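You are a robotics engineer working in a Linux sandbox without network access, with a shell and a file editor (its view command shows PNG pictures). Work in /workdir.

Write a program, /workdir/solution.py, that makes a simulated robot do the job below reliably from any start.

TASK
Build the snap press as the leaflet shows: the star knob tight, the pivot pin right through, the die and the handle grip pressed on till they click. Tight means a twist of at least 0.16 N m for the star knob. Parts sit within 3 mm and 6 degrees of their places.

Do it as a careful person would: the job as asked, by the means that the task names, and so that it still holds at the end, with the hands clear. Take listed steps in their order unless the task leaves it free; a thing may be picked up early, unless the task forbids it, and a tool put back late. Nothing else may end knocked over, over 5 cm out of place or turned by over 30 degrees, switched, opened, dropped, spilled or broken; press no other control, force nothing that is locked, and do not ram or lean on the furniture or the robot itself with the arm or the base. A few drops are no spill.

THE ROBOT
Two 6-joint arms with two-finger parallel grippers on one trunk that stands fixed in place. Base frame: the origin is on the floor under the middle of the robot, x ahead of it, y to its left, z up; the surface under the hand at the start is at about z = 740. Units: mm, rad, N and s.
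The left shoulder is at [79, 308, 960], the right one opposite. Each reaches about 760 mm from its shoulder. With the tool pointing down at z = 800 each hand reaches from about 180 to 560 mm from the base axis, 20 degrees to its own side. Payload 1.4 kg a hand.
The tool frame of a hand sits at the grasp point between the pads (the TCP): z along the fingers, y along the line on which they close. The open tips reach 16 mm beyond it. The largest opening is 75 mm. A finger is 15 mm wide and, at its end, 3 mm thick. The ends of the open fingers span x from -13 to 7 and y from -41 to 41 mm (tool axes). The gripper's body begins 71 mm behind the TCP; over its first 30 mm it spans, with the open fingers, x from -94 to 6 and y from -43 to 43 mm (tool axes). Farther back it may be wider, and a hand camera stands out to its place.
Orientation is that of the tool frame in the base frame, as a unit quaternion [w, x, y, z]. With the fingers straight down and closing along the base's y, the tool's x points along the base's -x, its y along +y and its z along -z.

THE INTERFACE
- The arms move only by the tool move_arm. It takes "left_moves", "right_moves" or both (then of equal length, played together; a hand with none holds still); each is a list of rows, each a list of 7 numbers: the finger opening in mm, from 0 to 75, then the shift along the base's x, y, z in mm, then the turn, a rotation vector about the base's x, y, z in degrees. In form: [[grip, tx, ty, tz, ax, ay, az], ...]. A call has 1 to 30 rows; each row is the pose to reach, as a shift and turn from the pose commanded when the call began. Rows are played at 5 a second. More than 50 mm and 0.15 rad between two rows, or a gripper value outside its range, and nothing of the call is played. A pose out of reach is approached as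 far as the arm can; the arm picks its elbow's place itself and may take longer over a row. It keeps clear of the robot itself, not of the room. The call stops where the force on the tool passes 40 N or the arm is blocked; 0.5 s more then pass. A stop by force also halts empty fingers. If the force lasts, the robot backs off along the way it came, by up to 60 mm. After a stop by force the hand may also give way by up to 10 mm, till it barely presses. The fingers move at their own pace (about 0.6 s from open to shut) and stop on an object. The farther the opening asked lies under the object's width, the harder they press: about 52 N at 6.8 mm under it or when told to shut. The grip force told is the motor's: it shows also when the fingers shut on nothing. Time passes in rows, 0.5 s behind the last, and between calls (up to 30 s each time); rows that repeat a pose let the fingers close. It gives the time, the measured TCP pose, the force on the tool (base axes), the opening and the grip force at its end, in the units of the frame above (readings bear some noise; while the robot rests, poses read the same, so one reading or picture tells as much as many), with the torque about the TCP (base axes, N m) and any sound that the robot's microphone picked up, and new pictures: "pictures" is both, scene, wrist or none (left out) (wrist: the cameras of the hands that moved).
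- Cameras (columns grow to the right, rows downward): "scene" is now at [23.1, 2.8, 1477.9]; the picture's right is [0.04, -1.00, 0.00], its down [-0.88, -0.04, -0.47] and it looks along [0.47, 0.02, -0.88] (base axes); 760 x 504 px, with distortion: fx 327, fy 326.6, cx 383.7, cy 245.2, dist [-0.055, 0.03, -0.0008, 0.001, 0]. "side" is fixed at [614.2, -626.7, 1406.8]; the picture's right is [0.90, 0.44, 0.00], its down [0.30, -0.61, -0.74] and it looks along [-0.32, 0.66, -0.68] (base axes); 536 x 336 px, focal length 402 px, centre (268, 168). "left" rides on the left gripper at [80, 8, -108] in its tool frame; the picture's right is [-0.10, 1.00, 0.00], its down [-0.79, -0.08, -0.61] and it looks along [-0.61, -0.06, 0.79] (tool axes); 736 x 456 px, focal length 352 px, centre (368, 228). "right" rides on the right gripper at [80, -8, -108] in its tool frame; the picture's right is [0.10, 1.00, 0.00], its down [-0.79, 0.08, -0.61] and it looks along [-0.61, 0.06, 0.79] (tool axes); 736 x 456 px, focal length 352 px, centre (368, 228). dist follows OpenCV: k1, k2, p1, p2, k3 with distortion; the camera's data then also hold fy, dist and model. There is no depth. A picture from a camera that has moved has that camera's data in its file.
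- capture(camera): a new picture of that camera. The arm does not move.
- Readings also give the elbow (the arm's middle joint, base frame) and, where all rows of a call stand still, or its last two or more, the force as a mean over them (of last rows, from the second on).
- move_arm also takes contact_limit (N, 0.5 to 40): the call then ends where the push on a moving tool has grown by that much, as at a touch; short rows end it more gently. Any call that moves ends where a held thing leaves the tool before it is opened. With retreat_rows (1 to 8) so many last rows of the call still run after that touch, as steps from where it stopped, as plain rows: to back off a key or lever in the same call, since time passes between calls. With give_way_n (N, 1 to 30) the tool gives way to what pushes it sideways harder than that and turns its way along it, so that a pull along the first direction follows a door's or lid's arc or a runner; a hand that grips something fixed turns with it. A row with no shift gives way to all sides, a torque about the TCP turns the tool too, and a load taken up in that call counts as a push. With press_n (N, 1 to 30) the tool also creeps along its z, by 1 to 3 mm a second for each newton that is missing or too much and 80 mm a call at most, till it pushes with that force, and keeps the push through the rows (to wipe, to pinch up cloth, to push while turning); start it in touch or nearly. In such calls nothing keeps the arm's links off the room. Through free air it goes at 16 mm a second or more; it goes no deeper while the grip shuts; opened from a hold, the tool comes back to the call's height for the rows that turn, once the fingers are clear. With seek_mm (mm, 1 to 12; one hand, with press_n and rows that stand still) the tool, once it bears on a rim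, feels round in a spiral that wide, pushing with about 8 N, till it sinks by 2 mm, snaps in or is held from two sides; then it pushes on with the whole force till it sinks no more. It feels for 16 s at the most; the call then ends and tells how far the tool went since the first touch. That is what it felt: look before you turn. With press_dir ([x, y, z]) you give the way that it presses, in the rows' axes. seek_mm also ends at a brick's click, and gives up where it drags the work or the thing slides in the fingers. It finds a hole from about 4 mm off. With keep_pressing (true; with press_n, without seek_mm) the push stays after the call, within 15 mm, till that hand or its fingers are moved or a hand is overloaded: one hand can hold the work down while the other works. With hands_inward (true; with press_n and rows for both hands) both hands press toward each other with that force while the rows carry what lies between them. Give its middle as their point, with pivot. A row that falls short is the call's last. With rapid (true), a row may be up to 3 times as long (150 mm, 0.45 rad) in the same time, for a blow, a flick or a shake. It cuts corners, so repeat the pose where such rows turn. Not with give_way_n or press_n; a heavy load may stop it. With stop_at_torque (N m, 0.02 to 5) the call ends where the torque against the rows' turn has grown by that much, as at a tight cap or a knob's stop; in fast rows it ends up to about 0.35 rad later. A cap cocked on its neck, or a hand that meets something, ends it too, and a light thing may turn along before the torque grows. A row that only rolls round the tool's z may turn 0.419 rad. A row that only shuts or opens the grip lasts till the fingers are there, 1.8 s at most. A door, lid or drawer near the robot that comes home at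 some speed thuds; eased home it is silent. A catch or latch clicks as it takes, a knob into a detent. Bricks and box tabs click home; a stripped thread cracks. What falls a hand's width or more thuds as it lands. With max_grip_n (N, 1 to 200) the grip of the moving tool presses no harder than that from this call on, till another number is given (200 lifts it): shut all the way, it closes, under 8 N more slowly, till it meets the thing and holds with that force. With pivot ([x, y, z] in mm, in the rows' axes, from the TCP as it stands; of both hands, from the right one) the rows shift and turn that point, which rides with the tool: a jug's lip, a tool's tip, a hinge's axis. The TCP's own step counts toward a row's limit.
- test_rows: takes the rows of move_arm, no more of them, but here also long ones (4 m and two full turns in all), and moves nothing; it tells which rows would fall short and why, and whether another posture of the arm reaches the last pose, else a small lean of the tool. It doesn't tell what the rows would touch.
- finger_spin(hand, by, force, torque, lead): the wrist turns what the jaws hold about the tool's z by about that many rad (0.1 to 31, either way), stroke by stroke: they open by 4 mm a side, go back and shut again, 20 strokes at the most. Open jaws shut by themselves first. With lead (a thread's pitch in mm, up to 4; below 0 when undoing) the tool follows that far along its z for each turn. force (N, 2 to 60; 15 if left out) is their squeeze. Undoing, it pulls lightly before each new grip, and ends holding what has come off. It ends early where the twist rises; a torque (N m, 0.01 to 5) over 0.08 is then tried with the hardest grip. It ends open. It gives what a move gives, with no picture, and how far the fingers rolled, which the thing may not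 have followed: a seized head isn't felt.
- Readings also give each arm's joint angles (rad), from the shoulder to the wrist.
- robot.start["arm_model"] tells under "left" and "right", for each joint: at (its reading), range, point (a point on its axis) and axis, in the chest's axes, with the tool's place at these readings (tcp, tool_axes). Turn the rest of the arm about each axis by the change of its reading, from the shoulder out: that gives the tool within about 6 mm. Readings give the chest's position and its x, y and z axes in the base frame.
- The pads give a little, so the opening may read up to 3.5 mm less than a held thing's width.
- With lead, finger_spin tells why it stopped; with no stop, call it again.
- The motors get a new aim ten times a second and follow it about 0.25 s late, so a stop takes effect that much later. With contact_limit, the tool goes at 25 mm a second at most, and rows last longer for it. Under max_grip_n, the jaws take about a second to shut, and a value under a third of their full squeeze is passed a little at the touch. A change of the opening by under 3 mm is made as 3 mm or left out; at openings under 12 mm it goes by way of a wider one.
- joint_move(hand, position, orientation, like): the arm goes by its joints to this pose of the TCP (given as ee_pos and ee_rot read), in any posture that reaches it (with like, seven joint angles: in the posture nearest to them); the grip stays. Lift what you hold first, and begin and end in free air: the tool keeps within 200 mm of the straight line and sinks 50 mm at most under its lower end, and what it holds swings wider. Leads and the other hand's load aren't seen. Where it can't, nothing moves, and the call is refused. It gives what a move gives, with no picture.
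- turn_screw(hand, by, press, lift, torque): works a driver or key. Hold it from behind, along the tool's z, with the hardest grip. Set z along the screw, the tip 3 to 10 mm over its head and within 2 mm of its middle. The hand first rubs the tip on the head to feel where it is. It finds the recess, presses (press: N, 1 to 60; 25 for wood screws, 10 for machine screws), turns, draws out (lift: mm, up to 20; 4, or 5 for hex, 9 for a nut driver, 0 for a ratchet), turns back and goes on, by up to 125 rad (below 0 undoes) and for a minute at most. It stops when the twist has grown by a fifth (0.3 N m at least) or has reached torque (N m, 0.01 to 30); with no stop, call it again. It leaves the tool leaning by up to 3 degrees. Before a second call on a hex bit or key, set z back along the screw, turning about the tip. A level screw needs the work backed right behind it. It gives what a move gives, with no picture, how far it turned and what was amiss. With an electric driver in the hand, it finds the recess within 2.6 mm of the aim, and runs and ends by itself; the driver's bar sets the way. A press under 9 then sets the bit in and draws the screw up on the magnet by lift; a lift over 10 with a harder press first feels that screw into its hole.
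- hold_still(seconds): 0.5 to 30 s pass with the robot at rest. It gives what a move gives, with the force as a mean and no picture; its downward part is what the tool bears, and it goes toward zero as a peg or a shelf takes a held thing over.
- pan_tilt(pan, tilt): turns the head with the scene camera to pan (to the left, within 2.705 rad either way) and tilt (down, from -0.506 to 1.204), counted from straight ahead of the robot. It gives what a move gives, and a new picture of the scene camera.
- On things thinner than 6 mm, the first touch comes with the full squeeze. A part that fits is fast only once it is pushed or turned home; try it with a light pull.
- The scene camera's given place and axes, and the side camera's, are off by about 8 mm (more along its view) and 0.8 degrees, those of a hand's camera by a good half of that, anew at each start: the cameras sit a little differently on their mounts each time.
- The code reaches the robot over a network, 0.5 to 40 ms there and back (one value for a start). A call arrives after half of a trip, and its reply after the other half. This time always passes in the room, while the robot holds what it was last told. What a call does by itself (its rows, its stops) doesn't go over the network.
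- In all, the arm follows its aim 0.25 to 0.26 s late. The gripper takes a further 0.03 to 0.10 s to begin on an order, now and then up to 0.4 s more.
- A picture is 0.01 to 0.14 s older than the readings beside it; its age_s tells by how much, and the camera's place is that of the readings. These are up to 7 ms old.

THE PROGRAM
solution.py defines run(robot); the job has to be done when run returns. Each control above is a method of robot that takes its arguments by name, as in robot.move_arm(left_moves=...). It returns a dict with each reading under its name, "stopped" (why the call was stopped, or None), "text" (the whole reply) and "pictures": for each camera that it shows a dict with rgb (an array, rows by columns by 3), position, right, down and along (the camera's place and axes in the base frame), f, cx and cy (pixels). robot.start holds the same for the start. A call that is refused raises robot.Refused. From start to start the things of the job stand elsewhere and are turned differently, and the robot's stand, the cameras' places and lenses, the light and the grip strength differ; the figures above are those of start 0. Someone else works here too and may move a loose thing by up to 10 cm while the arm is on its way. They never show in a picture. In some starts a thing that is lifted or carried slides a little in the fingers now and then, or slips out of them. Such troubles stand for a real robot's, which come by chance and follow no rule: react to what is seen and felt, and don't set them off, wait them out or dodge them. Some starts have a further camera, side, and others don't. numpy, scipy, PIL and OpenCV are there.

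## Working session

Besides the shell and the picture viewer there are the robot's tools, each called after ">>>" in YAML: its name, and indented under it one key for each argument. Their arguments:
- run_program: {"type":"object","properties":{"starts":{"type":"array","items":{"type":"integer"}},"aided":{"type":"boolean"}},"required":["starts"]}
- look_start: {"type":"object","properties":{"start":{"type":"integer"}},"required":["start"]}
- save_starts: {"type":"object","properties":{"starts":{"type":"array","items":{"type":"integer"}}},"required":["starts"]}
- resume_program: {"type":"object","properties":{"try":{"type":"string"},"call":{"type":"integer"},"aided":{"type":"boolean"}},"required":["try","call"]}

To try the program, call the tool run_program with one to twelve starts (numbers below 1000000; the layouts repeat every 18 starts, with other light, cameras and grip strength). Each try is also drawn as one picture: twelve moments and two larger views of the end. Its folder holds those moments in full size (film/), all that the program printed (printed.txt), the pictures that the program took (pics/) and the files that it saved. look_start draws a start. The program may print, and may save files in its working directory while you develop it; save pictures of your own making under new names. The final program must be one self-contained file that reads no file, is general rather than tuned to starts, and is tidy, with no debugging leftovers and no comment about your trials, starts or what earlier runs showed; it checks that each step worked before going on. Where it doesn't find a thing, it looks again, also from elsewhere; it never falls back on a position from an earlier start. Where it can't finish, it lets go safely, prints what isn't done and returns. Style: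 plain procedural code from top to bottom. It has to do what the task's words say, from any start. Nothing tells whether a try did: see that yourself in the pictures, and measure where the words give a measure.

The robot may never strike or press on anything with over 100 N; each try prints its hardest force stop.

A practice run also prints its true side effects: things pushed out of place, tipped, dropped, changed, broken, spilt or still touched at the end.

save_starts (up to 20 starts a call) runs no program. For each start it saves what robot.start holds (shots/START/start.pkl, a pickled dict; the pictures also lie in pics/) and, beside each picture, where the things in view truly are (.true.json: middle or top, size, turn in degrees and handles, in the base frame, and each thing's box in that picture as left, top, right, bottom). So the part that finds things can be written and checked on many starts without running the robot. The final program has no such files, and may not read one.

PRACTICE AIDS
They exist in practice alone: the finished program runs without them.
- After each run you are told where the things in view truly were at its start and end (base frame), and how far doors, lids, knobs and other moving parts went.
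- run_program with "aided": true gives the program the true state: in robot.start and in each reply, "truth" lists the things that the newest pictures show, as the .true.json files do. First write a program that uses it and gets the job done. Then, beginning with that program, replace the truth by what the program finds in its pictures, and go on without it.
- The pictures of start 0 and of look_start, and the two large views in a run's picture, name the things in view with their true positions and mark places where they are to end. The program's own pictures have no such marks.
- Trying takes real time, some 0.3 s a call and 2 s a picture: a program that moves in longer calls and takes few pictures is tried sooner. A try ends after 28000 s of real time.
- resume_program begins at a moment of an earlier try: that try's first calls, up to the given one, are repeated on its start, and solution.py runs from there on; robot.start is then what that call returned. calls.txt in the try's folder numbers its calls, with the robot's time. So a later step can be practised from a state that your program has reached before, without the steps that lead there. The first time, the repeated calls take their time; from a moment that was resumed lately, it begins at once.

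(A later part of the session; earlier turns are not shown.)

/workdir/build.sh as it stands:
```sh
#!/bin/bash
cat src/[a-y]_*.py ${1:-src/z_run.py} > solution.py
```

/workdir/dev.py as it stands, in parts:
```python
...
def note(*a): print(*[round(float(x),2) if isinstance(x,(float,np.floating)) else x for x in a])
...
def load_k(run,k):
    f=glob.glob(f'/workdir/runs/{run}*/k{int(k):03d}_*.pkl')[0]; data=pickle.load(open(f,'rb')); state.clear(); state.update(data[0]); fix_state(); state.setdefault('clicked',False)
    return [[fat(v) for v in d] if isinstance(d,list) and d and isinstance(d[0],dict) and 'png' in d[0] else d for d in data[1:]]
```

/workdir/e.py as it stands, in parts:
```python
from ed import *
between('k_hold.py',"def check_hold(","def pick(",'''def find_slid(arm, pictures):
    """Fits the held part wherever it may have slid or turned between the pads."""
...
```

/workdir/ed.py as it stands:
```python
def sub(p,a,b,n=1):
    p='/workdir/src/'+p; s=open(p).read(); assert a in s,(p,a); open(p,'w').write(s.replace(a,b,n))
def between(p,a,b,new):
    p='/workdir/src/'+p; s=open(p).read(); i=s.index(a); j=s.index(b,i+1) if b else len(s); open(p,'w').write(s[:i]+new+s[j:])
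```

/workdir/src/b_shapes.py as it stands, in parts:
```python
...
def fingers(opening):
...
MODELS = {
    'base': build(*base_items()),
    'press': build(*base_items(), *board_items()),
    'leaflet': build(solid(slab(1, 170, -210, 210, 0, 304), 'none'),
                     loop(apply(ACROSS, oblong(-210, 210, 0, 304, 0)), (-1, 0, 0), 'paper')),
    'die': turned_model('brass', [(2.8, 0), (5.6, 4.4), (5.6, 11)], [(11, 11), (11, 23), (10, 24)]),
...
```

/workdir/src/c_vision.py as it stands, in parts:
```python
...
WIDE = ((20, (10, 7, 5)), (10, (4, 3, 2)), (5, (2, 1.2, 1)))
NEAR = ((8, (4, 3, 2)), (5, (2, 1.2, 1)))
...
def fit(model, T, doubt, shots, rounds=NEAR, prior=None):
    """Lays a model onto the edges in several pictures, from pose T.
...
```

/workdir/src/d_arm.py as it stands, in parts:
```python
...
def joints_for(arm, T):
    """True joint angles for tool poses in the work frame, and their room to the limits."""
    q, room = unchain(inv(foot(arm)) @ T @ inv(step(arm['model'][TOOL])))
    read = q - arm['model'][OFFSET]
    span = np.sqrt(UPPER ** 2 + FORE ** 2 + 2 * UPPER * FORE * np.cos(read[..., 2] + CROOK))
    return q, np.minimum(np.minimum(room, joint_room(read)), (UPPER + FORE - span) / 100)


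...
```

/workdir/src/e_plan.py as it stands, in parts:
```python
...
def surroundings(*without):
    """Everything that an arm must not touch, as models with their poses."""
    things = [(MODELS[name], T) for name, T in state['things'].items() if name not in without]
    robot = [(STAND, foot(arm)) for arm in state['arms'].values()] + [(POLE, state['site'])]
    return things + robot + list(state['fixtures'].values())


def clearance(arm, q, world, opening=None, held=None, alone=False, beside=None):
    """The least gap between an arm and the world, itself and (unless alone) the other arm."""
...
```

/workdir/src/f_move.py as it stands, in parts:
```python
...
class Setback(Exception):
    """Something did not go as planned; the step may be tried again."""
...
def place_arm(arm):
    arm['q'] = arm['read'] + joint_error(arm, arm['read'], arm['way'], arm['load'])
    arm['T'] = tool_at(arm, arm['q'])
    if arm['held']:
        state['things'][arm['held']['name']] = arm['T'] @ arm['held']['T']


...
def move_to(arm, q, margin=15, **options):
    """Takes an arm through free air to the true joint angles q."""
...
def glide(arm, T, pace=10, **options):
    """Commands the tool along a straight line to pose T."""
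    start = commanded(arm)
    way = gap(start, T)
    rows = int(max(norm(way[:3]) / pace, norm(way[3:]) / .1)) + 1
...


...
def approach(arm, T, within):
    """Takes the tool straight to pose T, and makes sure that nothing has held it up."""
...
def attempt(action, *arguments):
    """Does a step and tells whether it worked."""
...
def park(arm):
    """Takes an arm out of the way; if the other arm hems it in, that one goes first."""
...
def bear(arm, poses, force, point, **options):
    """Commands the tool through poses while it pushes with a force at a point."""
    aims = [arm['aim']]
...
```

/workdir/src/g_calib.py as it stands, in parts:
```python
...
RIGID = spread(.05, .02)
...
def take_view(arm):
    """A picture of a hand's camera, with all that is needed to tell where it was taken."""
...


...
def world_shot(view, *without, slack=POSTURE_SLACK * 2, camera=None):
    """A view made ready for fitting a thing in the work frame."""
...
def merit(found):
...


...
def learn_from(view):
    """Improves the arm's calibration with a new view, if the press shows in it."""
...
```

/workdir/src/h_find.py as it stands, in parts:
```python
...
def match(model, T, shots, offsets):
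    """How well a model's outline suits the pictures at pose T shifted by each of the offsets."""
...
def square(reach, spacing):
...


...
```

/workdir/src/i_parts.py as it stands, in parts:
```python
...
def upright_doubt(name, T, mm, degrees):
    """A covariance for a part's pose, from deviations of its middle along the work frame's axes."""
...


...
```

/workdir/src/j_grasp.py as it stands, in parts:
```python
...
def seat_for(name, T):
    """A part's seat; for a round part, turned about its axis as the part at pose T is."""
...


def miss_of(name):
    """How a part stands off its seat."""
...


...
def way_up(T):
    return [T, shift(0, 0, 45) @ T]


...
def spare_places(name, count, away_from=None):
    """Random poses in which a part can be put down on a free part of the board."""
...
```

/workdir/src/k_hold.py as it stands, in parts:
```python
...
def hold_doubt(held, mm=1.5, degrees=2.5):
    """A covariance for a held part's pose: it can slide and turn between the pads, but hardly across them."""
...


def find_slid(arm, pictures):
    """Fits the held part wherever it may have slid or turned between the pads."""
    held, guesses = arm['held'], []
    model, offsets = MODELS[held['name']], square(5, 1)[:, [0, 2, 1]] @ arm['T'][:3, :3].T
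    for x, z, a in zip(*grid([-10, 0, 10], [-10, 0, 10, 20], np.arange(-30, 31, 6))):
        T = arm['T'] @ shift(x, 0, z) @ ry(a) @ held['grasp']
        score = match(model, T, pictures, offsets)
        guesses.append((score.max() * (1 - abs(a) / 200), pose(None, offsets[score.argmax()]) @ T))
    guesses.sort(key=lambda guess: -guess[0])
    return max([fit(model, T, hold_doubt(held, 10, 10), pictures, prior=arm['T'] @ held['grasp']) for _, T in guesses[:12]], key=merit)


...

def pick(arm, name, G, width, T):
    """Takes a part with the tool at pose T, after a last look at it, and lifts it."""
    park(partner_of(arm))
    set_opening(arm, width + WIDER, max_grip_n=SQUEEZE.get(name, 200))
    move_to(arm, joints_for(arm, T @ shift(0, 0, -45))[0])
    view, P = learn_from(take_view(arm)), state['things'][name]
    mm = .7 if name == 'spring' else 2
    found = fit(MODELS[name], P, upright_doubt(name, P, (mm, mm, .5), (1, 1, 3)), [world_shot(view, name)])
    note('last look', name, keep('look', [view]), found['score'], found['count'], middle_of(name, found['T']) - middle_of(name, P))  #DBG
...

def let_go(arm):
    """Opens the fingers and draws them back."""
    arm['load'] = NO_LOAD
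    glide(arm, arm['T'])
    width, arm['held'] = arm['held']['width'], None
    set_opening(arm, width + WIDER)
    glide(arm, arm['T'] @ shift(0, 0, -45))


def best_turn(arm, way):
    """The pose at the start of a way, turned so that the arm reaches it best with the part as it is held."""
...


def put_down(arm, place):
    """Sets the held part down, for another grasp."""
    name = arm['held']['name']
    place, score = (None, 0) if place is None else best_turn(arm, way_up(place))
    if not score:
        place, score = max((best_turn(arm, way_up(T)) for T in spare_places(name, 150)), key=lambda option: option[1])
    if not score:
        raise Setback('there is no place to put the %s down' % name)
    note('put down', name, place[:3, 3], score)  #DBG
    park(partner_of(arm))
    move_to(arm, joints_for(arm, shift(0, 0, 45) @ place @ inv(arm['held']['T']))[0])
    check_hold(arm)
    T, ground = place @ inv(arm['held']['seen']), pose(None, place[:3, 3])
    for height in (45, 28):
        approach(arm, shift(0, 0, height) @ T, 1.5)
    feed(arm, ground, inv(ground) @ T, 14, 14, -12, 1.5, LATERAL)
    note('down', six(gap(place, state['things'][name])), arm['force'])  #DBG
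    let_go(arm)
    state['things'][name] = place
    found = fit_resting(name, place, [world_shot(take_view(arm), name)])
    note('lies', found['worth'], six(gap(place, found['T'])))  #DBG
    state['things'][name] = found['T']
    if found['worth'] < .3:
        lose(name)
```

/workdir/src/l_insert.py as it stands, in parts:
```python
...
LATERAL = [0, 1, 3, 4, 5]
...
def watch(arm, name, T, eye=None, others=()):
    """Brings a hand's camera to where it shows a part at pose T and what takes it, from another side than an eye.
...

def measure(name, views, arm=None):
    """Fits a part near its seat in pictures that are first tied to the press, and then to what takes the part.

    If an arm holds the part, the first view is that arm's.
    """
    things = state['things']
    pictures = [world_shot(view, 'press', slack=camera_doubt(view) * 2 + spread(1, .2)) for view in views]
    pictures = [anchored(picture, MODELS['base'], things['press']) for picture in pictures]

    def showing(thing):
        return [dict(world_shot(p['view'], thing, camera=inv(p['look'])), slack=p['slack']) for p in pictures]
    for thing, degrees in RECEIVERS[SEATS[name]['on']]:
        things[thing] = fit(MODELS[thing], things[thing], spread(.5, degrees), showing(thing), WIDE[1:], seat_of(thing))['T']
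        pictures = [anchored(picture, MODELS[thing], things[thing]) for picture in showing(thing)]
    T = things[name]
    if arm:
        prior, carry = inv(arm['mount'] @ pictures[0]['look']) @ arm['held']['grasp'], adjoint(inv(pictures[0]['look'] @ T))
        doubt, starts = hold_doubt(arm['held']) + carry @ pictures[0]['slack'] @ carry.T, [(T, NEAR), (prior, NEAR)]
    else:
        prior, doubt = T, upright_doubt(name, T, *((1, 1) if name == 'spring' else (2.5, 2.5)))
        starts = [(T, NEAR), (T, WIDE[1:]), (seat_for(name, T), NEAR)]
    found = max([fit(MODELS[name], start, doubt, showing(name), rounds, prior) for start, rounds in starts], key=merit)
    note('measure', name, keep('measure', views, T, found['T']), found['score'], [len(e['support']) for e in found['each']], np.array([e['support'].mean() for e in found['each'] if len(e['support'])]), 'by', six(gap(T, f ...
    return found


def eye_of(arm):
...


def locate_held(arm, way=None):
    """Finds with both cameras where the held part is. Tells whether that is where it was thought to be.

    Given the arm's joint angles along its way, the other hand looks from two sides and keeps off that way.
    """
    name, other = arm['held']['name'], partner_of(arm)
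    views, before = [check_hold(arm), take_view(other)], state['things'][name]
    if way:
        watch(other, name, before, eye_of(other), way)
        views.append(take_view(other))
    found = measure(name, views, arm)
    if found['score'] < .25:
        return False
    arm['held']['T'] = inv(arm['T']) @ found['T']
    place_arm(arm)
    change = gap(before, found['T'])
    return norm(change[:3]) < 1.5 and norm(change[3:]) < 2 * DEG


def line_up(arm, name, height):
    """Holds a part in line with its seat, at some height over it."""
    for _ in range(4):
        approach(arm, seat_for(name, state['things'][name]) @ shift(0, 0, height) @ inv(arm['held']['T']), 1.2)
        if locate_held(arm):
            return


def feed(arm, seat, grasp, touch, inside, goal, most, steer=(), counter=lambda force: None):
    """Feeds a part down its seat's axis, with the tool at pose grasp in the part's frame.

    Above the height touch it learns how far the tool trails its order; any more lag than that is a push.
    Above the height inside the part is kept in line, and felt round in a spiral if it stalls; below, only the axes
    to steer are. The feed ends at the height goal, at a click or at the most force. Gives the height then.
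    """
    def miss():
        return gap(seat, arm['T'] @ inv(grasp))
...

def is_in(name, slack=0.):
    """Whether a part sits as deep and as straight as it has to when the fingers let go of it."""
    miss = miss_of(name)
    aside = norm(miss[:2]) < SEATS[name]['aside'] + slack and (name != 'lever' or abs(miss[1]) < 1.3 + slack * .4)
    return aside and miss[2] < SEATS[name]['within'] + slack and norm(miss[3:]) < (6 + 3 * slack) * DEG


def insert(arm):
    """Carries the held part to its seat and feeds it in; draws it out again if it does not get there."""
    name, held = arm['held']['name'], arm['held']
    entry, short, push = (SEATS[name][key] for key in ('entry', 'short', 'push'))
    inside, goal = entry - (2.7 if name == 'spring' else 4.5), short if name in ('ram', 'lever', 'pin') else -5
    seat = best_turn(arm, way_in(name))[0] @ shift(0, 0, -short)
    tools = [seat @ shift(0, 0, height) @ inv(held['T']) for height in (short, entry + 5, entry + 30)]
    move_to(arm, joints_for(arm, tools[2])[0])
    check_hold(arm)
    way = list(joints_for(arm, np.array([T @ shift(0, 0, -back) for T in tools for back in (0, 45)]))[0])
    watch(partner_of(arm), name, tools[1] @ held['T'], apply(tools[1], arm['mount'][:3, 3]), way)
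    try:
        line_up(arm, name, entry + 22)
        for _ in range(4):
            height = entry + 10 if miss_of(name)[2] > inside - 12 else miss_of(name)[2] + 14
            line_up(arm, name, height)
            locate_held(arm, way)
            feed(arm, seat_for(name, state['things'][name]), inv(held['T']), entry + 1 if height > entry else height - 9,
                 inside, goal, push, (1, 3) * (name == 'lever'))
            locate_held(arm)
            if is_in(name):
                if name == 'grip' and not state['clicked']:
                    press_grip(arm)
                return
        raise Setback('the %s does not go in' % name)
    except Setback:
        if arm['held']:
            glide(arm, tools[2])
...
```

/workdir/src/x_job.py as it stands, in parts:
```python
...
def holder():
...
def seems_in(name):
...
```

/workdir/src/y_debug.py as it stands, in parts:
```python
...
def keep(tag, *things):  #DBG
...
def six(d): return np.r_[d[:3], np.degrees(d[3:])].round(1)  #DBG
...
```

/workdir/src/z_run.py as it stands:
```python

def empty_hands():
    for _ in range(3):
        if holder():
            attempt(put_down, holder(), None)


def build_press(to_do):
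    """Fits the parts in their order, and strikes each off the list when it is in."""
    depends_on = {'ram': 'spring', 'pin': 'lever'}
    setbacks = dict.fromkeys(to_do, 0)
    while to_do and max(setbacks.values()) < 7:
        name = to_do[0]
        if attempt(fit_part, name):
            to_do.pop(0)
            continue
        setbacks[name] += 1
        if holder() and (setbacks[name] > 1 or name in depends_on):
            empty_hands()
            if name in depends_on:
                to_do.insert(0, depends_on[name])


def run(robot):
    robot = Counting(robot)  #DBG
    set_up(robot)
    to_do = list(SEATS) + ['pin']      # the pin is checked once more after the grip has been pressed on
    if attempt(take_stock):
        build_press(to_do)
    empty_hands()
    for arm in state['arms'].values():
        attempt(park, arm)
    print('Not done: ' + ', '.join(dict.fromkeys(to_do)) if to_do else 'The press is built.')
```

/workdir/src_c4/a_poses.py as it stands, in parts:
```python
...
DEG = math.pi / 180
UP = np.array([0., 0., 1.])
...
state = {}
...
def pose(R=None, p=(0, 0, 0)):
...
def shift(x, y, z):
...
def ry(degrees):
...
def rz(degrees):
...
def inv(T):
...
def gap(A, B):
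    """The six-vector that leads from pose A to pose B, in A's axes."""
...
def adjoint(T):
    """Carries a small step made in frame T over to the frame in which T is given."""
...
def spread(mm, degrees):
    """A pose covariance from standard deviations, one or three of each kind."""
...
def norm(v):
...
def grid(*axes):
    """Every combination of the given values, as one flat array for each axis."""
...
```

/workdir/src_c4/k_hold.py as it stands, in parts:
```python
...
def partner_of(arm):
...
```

View /workdir/v/a.png

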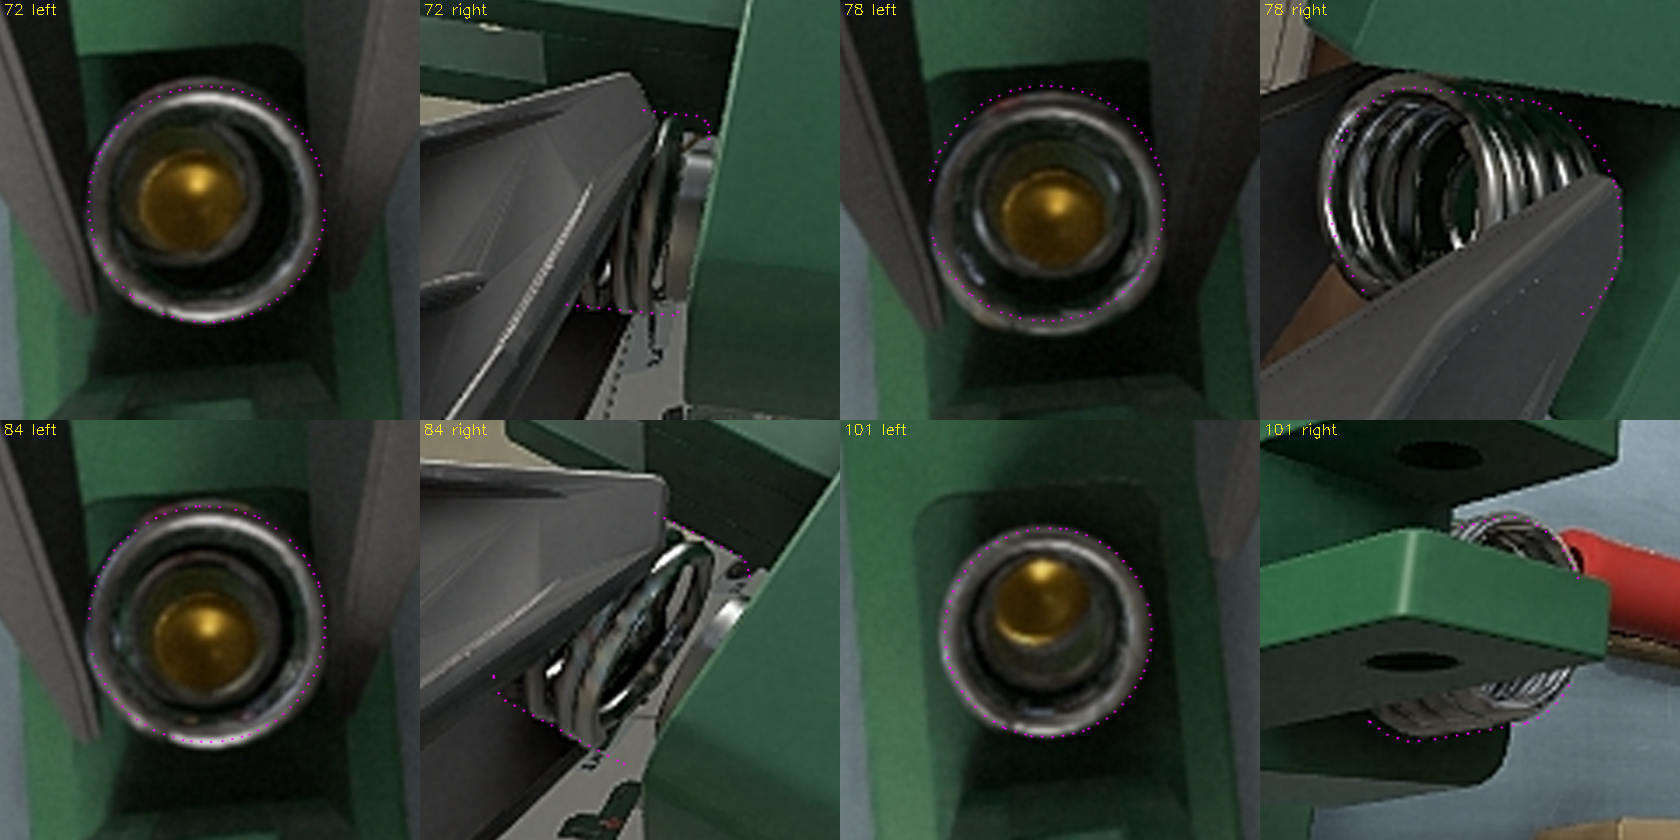

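```bash
cd /workdir && python3 - <<'E'
from ed import *
between('k_hold.py','def find_slid(','def pick(','''def find_slid(held, tool, pictures):
    """Fits a held part wherever it may have slid or turned between the pads."""
    model, offsets, guesses = MODELS[held['name']], square(5, 1)[:, [0, 2, 1]] @ tool[:3, :3].T, []
    for x, z, a in zip(*grid([-10, 0, 10], [-10, 0, 10, 20], np.arange(-30, 31, 6))):
        T = tool @ shift(x, 0, z) @ ry(a) @ held['grasp']
        score = match(model, T, pictures, offsets)
        guesses.append((score.max() * (1 - abs(a) / 200), pose(None, offsets[score.argmax()]) @ T))
    guesses.sort(key=lambda guess: -guess[0])
    doubt = hold_doubt(held, 10, 10) + spread(.5, .3)
    return max([fit(model, T, doubt, pictures, prior=tool @ held['grasp']) for _, T in guesses[:12]], key=merit)


def check_hold(arm):
    """Looks at the held part and notes if it has slid in the fingers. Gives the view."""
    held, view = arm['held'], take_view(arm)
    name, expected = held['name'], arm['T'] @ held['grasp']
    pictures = [world_shot(view, name, slack=RIGID)]
    found = max([fit(MODELS[name], T, hold_doubt(held), pictures, prior=expected) for T in (expected, state['things'][name])], key=merit)
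    if found['score'] < (.8 if found['count'] > 60 else .5) * held['score']:
        slid = find_slid(held, arm['T'], pictures)
        note('slid?', found['score'], slid['score'], six(gap(arm['T'], slid['T'] @ inv(held['grasp']))))  #DBG
        if merit(slid) > 1.25 * merit(found):
            found = slid
            held['T'] = held['grasp'] = held['seen'] = inv(arm['T']) @ slid['T']
    before, held['seen'] = held['seen'], inv(arm['T']) @ found['T']
    moved = gap(inv(before), inv(held['seen']))
    if norm(moved[:3]) > 3.5 and found['score'] > .4:
        held['T'] = held['grasp'] = held['seen']
    held['score'] = max(found['score'], .45)
    place_arm(arm)
    note('hold', name, keep('hold', [view]), 'w', arm['width'], 'score', found['score'], found['count'], six(gap(arm['T'], found['T'] @ inv(held['grasp']))), 'F', arm['force'])  #DBG
    return view


''')
between('k_hold.py','def put_down(','    let_go(arm)','''def put_down(arm, place):
    """Sets the held part down: at a place if that can be done, else where the fingers least stand in the way."""
    name, lift = arm['held']['name'], 0
    place, score = (None, 0) if place is None else best_turn(arm, way_up(place))
    for lift in () if score else (0, 5, 12, 25):
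        options = [best_turn(arm, way_up(shift(0, 0, lift) @ T)) for T in spare_places(name, 150)]
        place, score = max(options, key=lambda option: option[1])
        if score:
            break
    if not score:
        raise Setback('there is no place to put the %s down' % name)
    note('put down', name, place[:3, 3], score, lift)  #DBG
    park(partner_of(arm))
    move_to(arm, joints_for(arm, way_up(place)[1] @ inv(arm['held']['T']))[0])
    learn_from(check_hold(arm))
    T, ground = place @ inv(arm['held']['seen']), pose(None, place[:3, 3])
    for height in (60, 46):
        approach(arm, shift(0, 0, height) @ T, 1.5)
    if feed(arm, ground, inv(ground) @ T, 33, 7, -12 - lift, 1.5) > 10:
        glide(arm, shift(0, 0, 60) @ T)
        raise Setback('something is in the way of the ' + name)
    note('down', six(gap(place, state['things'][name])), arm['force'])  #DBG
    place = shift(0, 0, -lift) @ place
''')
sub('j_grasp.py',"return [T, shift(0, 0, 45) @ T]","return [T, shift(0, 0, 60) @ T]")
between('l_insert.py',"    T = things[name]\n    if arm:","    note('measure'","""    T, tool = things[name], arm and inv(arm['mount'] @ pictures[0]['look'])
    if arm:
        prior, carry = tool @ arm['held']['grasp'], adjoint(inv(pictures[0]['look'] @ T))
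        doubt, starts = hold_doubt(arm['held']) + carry @ pictures[0]['slack'] @ carry.T, [(T, NEAR), (prior, NEAR)]
    else:
        prior, doubt = T, upright_doubt(name, T, *((1, 1) if name == 'spring' else (2.5, 2.5)))
        starts = [(T, NEAR), (T, WIDE[1:]), (seat_for(name, T), NEAR)]
    found = max([fit(MODELS[name], start, doubt, showing(name), rounds, prior) for start, rounds in starts], key=merit)
    if arm and weakest(found) < .33:
        slid = find_slid(arm['held'], tool, showing(name))
        note('slid2?', found['score'], weakest(found), slid['score'], weakest(slid), six(gap(tool, slid['T'] @ inv(arm['held']['grasp']))))  #DBG
        if merit(slid) > 1.2 * merit(found):
            found = slid
            arm['held']['grasp'] = arm['held']['seen'] = inv(tool) @ slid['T']
""")
sub('l_insert.py','def measure(','''def weakest(found):
    """The least share of a fit's outline that any one picture bears out."""
    return min([each['support'].mean() for each in found['each'] if len(each['support']) > 14], default=0)


def measure(''')
between('l_insert.py','def locate_held(','def feed(','''def locate_held(arm, way=None):
    """Finds with both cameras where the held part is, and tells whether they show it.

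    Given the arm's joint angles along its way, the other hand looks from two sides and keeps off that way.
    """
    name, other = arm['held']['name'], partner_of(arm)
    views = [check_hold(arm), take_view(other)]
    if way:
        watch(other, name, state['things'][name], eye_of(other), way)
        views.append(take_view(other))
    found = measure(name, views, arm)
    if found['score'] < .25 or weakest(found) < .14:
        return False
    arm['held']['T'] = inv(arm['T']) @ found['T']
    place_arm(arm)
    return True


def line_up(arm, name, height):
    """Holds a part in line with its seat, at some height over it."""
    for _ in range(4):
        approach(arm, seat_for(name, state['things'][name]) @ shift(0, 0, height) @ inv(arm['held']['T']), 1.2)
        before = state['things'][name]
        if not locate_held(arm):
            raise Setback('the cameras do not show the %s in the hand' % name)
        change = gap(before, state['things'][name])
        if norm(change[:3]) < 1.5 and norm(change[3:]) < 2 * DEG:
            return


''')
sub('l_insert.py','def is_in(','''def hook_over(arm, seat, grasp):
    """Sets the spring down askew, draws its low side against the boss and rights it, so that it slips over."""
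    def askew(side, share=1.):
        return rz(side) @ shift(2.2 * share, 0, 0) @ ry(11 * share) @ rz(-side) @ grasp
    sides = np.arange(0, 360, 30)
    q, room = joints_for(arm, seat @ shift(0, 0, 2) @ askew(sides))
    side = sides[np.minimum(clearance(arm, q, surroundings('spring'), arm['width']), 50 * room).argmax()]
    approach(arm, seat @ shift(0, 0, 18) @ askew(side), 1.2)
    feed(arm, seat, askew(side), 8, 8, -4, 1.2, LATERAL)
    inward = -(seat @ rz(side))[:3, 0]
    for shares, force in (([1, 1], -2 * UP), ([1, 1, 1, .8, .6, .4, .2, 0, 0], 2.5 * (inward - UP)), ([0, 0], -2.5 * UP)):
        bear(arm, [seat @ askew(side, share) for share in shares], force, seat[:3, 3])
        note('   hook', side, six(gap(seat, arm['T'] @ inv(grasp))), arm['force'])  #DBG
    glide(arm, arm['T'])


def is_in(''')
sub('l_insert.py',"inside, goal = entry - (2.7 if name == 'spring' else 4.5), short if","inside, goal = entry - 4.5, short if")
sub('l_insert.py',"""            height = entry + 10 if miss_of(name)[2] > inside - 12 else miss_of(name)[2] + 14
""","""            height = entry + 10 if miss_of(name)[2] > inside - 12 else miss_of(name)[2] + 14
""")
sub('l_insert.py',"""            feed(arm, seat_for(name, state['things'][name]), inv(held['T']), entry + 1 if height > entry else height - 9,
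                 inside, goal, push, (1, 3) * (name == 'lever'))
""","""            seat, touch = seat_for(name, state['things'][name]), entry + 1 if height > entry else height - 9
            if name == 'spring':
                hook_over(arm, seat, inv(held['T']))
            else:
                feed(arm, seat, inv(held['T']), touch, inside, goal, push, (1, 3) * (name == 'lever'))
""")
between('z_run.py','def empty_hands(','def run(','''def empty_hands():
    for _ in range(4):
        if holder():
            attempt(put_down, holder(), None)


def build_press(to_do):
    """Fits the parts in their order, and strikes each off the list when it is in.

    After every second setback the part is laid down, and the part that may be barring its way is checked again.
    """
    barred_by = {'ram': 'spring', 'pin': 'lever'}
    setbacks = dict.fromkeys(to_do, 0)
    while to_do and max(setbacks.values()) < 9:
        name = to_do[0]
        if attempt(fit_part, name):
            to_do.pop(0)
            continue
        setbacks[name] += 1
        if setbacks[name] % 2 == 0:
            if seems_in(name) and name != 'knob':
                attempt(fetch, name)
            empty_hands()
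            if name in barred_by and not seems_in(name):
                to_do.insert(0, barred_by[name])


''')
E
cat > t26.py <<'E'
from dev import *
import dev
dev.keep=lambda *a:''
for k in (137,145):
    views=load_k('036_start80',k)[0]; arm=holder(); t=time.time(); measure('pin',views,arm); print(time.time()-t)
E
python3 t26.py | grep -v anchor; for r in 036_start80 033_start43 033_start58; do grep 'hold spring' runs/$r/notes.txt | head -3 | cut -c1-40; done
```

```text
slid2? 0.22 0.02 0.56 0.55 [  3.3  -0.2  -2.4   0.1 -17.4   0.1]
measure pin  0.56 [27, 42] [0.55 0.63] by [ 14.8   0.7   5.3   0.3 -17.3  -0. ] seat [ 14.6  -0.4  65.7   0.5 -17.8   0. ] sd [0.59 0.67 0.64]
0.8772408962249756
slid2? 0.23 0.05 0.52 0.54 [  3.2  -0.2  -2.4   0.1 -17.3   0.1]
measure pin  0.52 [27, 45] [0.56 0.54] by [ 14.7   0.4   4.8   0.1 -17.2   0.1] seat [ 15.1  -0.   51.1  -0.1 -16.9   0. ] sd [0.59 0.7  0.62]
0.9750025272369385
[573 148] hold spring k061@685 w 27.9 sc
[574 148] hold spring k062@687 w 27.9 sc
[581 151] hold spring k063@696 w 27.9 sc
[523 68] hold spring k056@624 w 27.2 sco
[524 68] hold spring k057@626 w 27.2 sco
[527 70] hold spring k058@631 w 27.2 sco
[428 73] hold spring k058@531 w 27.3 sco
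[429 73] hold spring k059@533 w 27.3 sco
[438 77] hold spring k060@544 w 27.3 sco
```

```bash
cd /workdir && ls && wc -l src/*.py && cat build.sh && cat body.py && cat s.sh n.sh
```

```text
body.py
build.sh
dbg.py
dev.py
e.py
ed.py
f_base.py
f_crad.py
f_fing.py
f_head.py
f_kin.py
f_kin2.py
f_kin3.py
f_leaf.py
f_press.py
f_small.py
kin.py
lib0.py
mont.py
n.sh
pics
runs
s.sh
sf.py
shapefit.py
shots
solution.py
src
src_c4
start0
states
summ.py
t1.py
t10.py
t11.py
t12.py
t13.py
t14.py
t15.py
t16.py
t17.py
t18.py
t19.py
t2.py
t20.py
t21.py
t22.py
t23.py
t24.py
t25.py
t26.py
t27.py
t3.py
t4.py
t5.py
t6.py
t7.py
t8.py
t9.py
tr.py
v
vcore.py
vk.py
vm.py
vz.py
   138 src/a_poses.py
   208 src/b_shapes.py
   182 src/c_vision.py
   114 src/d_arm.py
   140 src/e_plan.py
   186 src/f_move.py
   127 src/g_calib.py
   213 src/h_find.py
   291 src/i_parts.py
   161 src/j_grasp.py
   125 src/k_hold.py
    73 src/k_room.py
   293 src/l_insert.py
    63 src/m_knob.py
   103 src/x_job.py
    52 src/y_debug.py
    39 src/z_run.py
  2508 total
#!/bin/bash
cat src/[a-y]_*.py ${1:-src/z_run.py} > solution.py


def run(robot):
    restore(robot, '033_start58', 56)
    seat, (arm, G, azimuths) = seat_of('knob'), plan_strokes()
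    def at(a): return seat @ rz(a) @ G
    def true():
        r = robot.capture(camera=arm['hand'])
        for t in r.get('truth', []):
            if 'knob' in t['name']: return t
    park(partner_of(arm)); set_opening(arm, 46)
    move_to(arm, joints_for(arm, at(azimuths[6]) @ shift(0, 0, -45))[0])
    learn_from(take_view(arm)); print(true())
    approach(arm, at(azimuths[6]), 1)
    set_opening(arm, 0, max_grip_n=200)
    base = commanded(arm)
    for k in range(0, 22):
        follow(arm, [about(seat[:3, 3], rz(.6 * k)) @ base] * 2)
        t = true()
        print(k, round(arm['moment'][2], 2), six(gap(at(azimuths[6]) @ inv(G), arm['T'] @ inv(G)))[[0, 1, 5]], t and (t['yaw'], t['centre'][2]), round(arm['width'], 1))
        if k > 3 and t and abs(t["yaw"] - 11) > 4: break
#!/bin/bash
# s.sh RUN: short story of each try
for d in runs/${1}*; do echo "== $d"; grep -e SETBACK -e DONE -e 'put down' -e again -e STOP -e 'slid?' -e CRASH -e TEXT $d/notes.txt | sed 's/  */ /g; s/\[ /[/g; s/ \]/]/g' | cut -c1-130; done
#!/bin/bash
# n.sh RUN[_startN] [extra grep -v patterns]: the notes of a run, without the survey's
d=$(ls -d runs/${1}* | head -1); shift
grep -v -e '\] sight' -e '  try' -e cradle -e misfit -e '\] mount' -e '\] press' -e '\] leaflet' "$@" $d/notes.txt | sed 's/  */ /g; s/\[ /[/g; s/ \]/]/g' | cut -c1-200
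```

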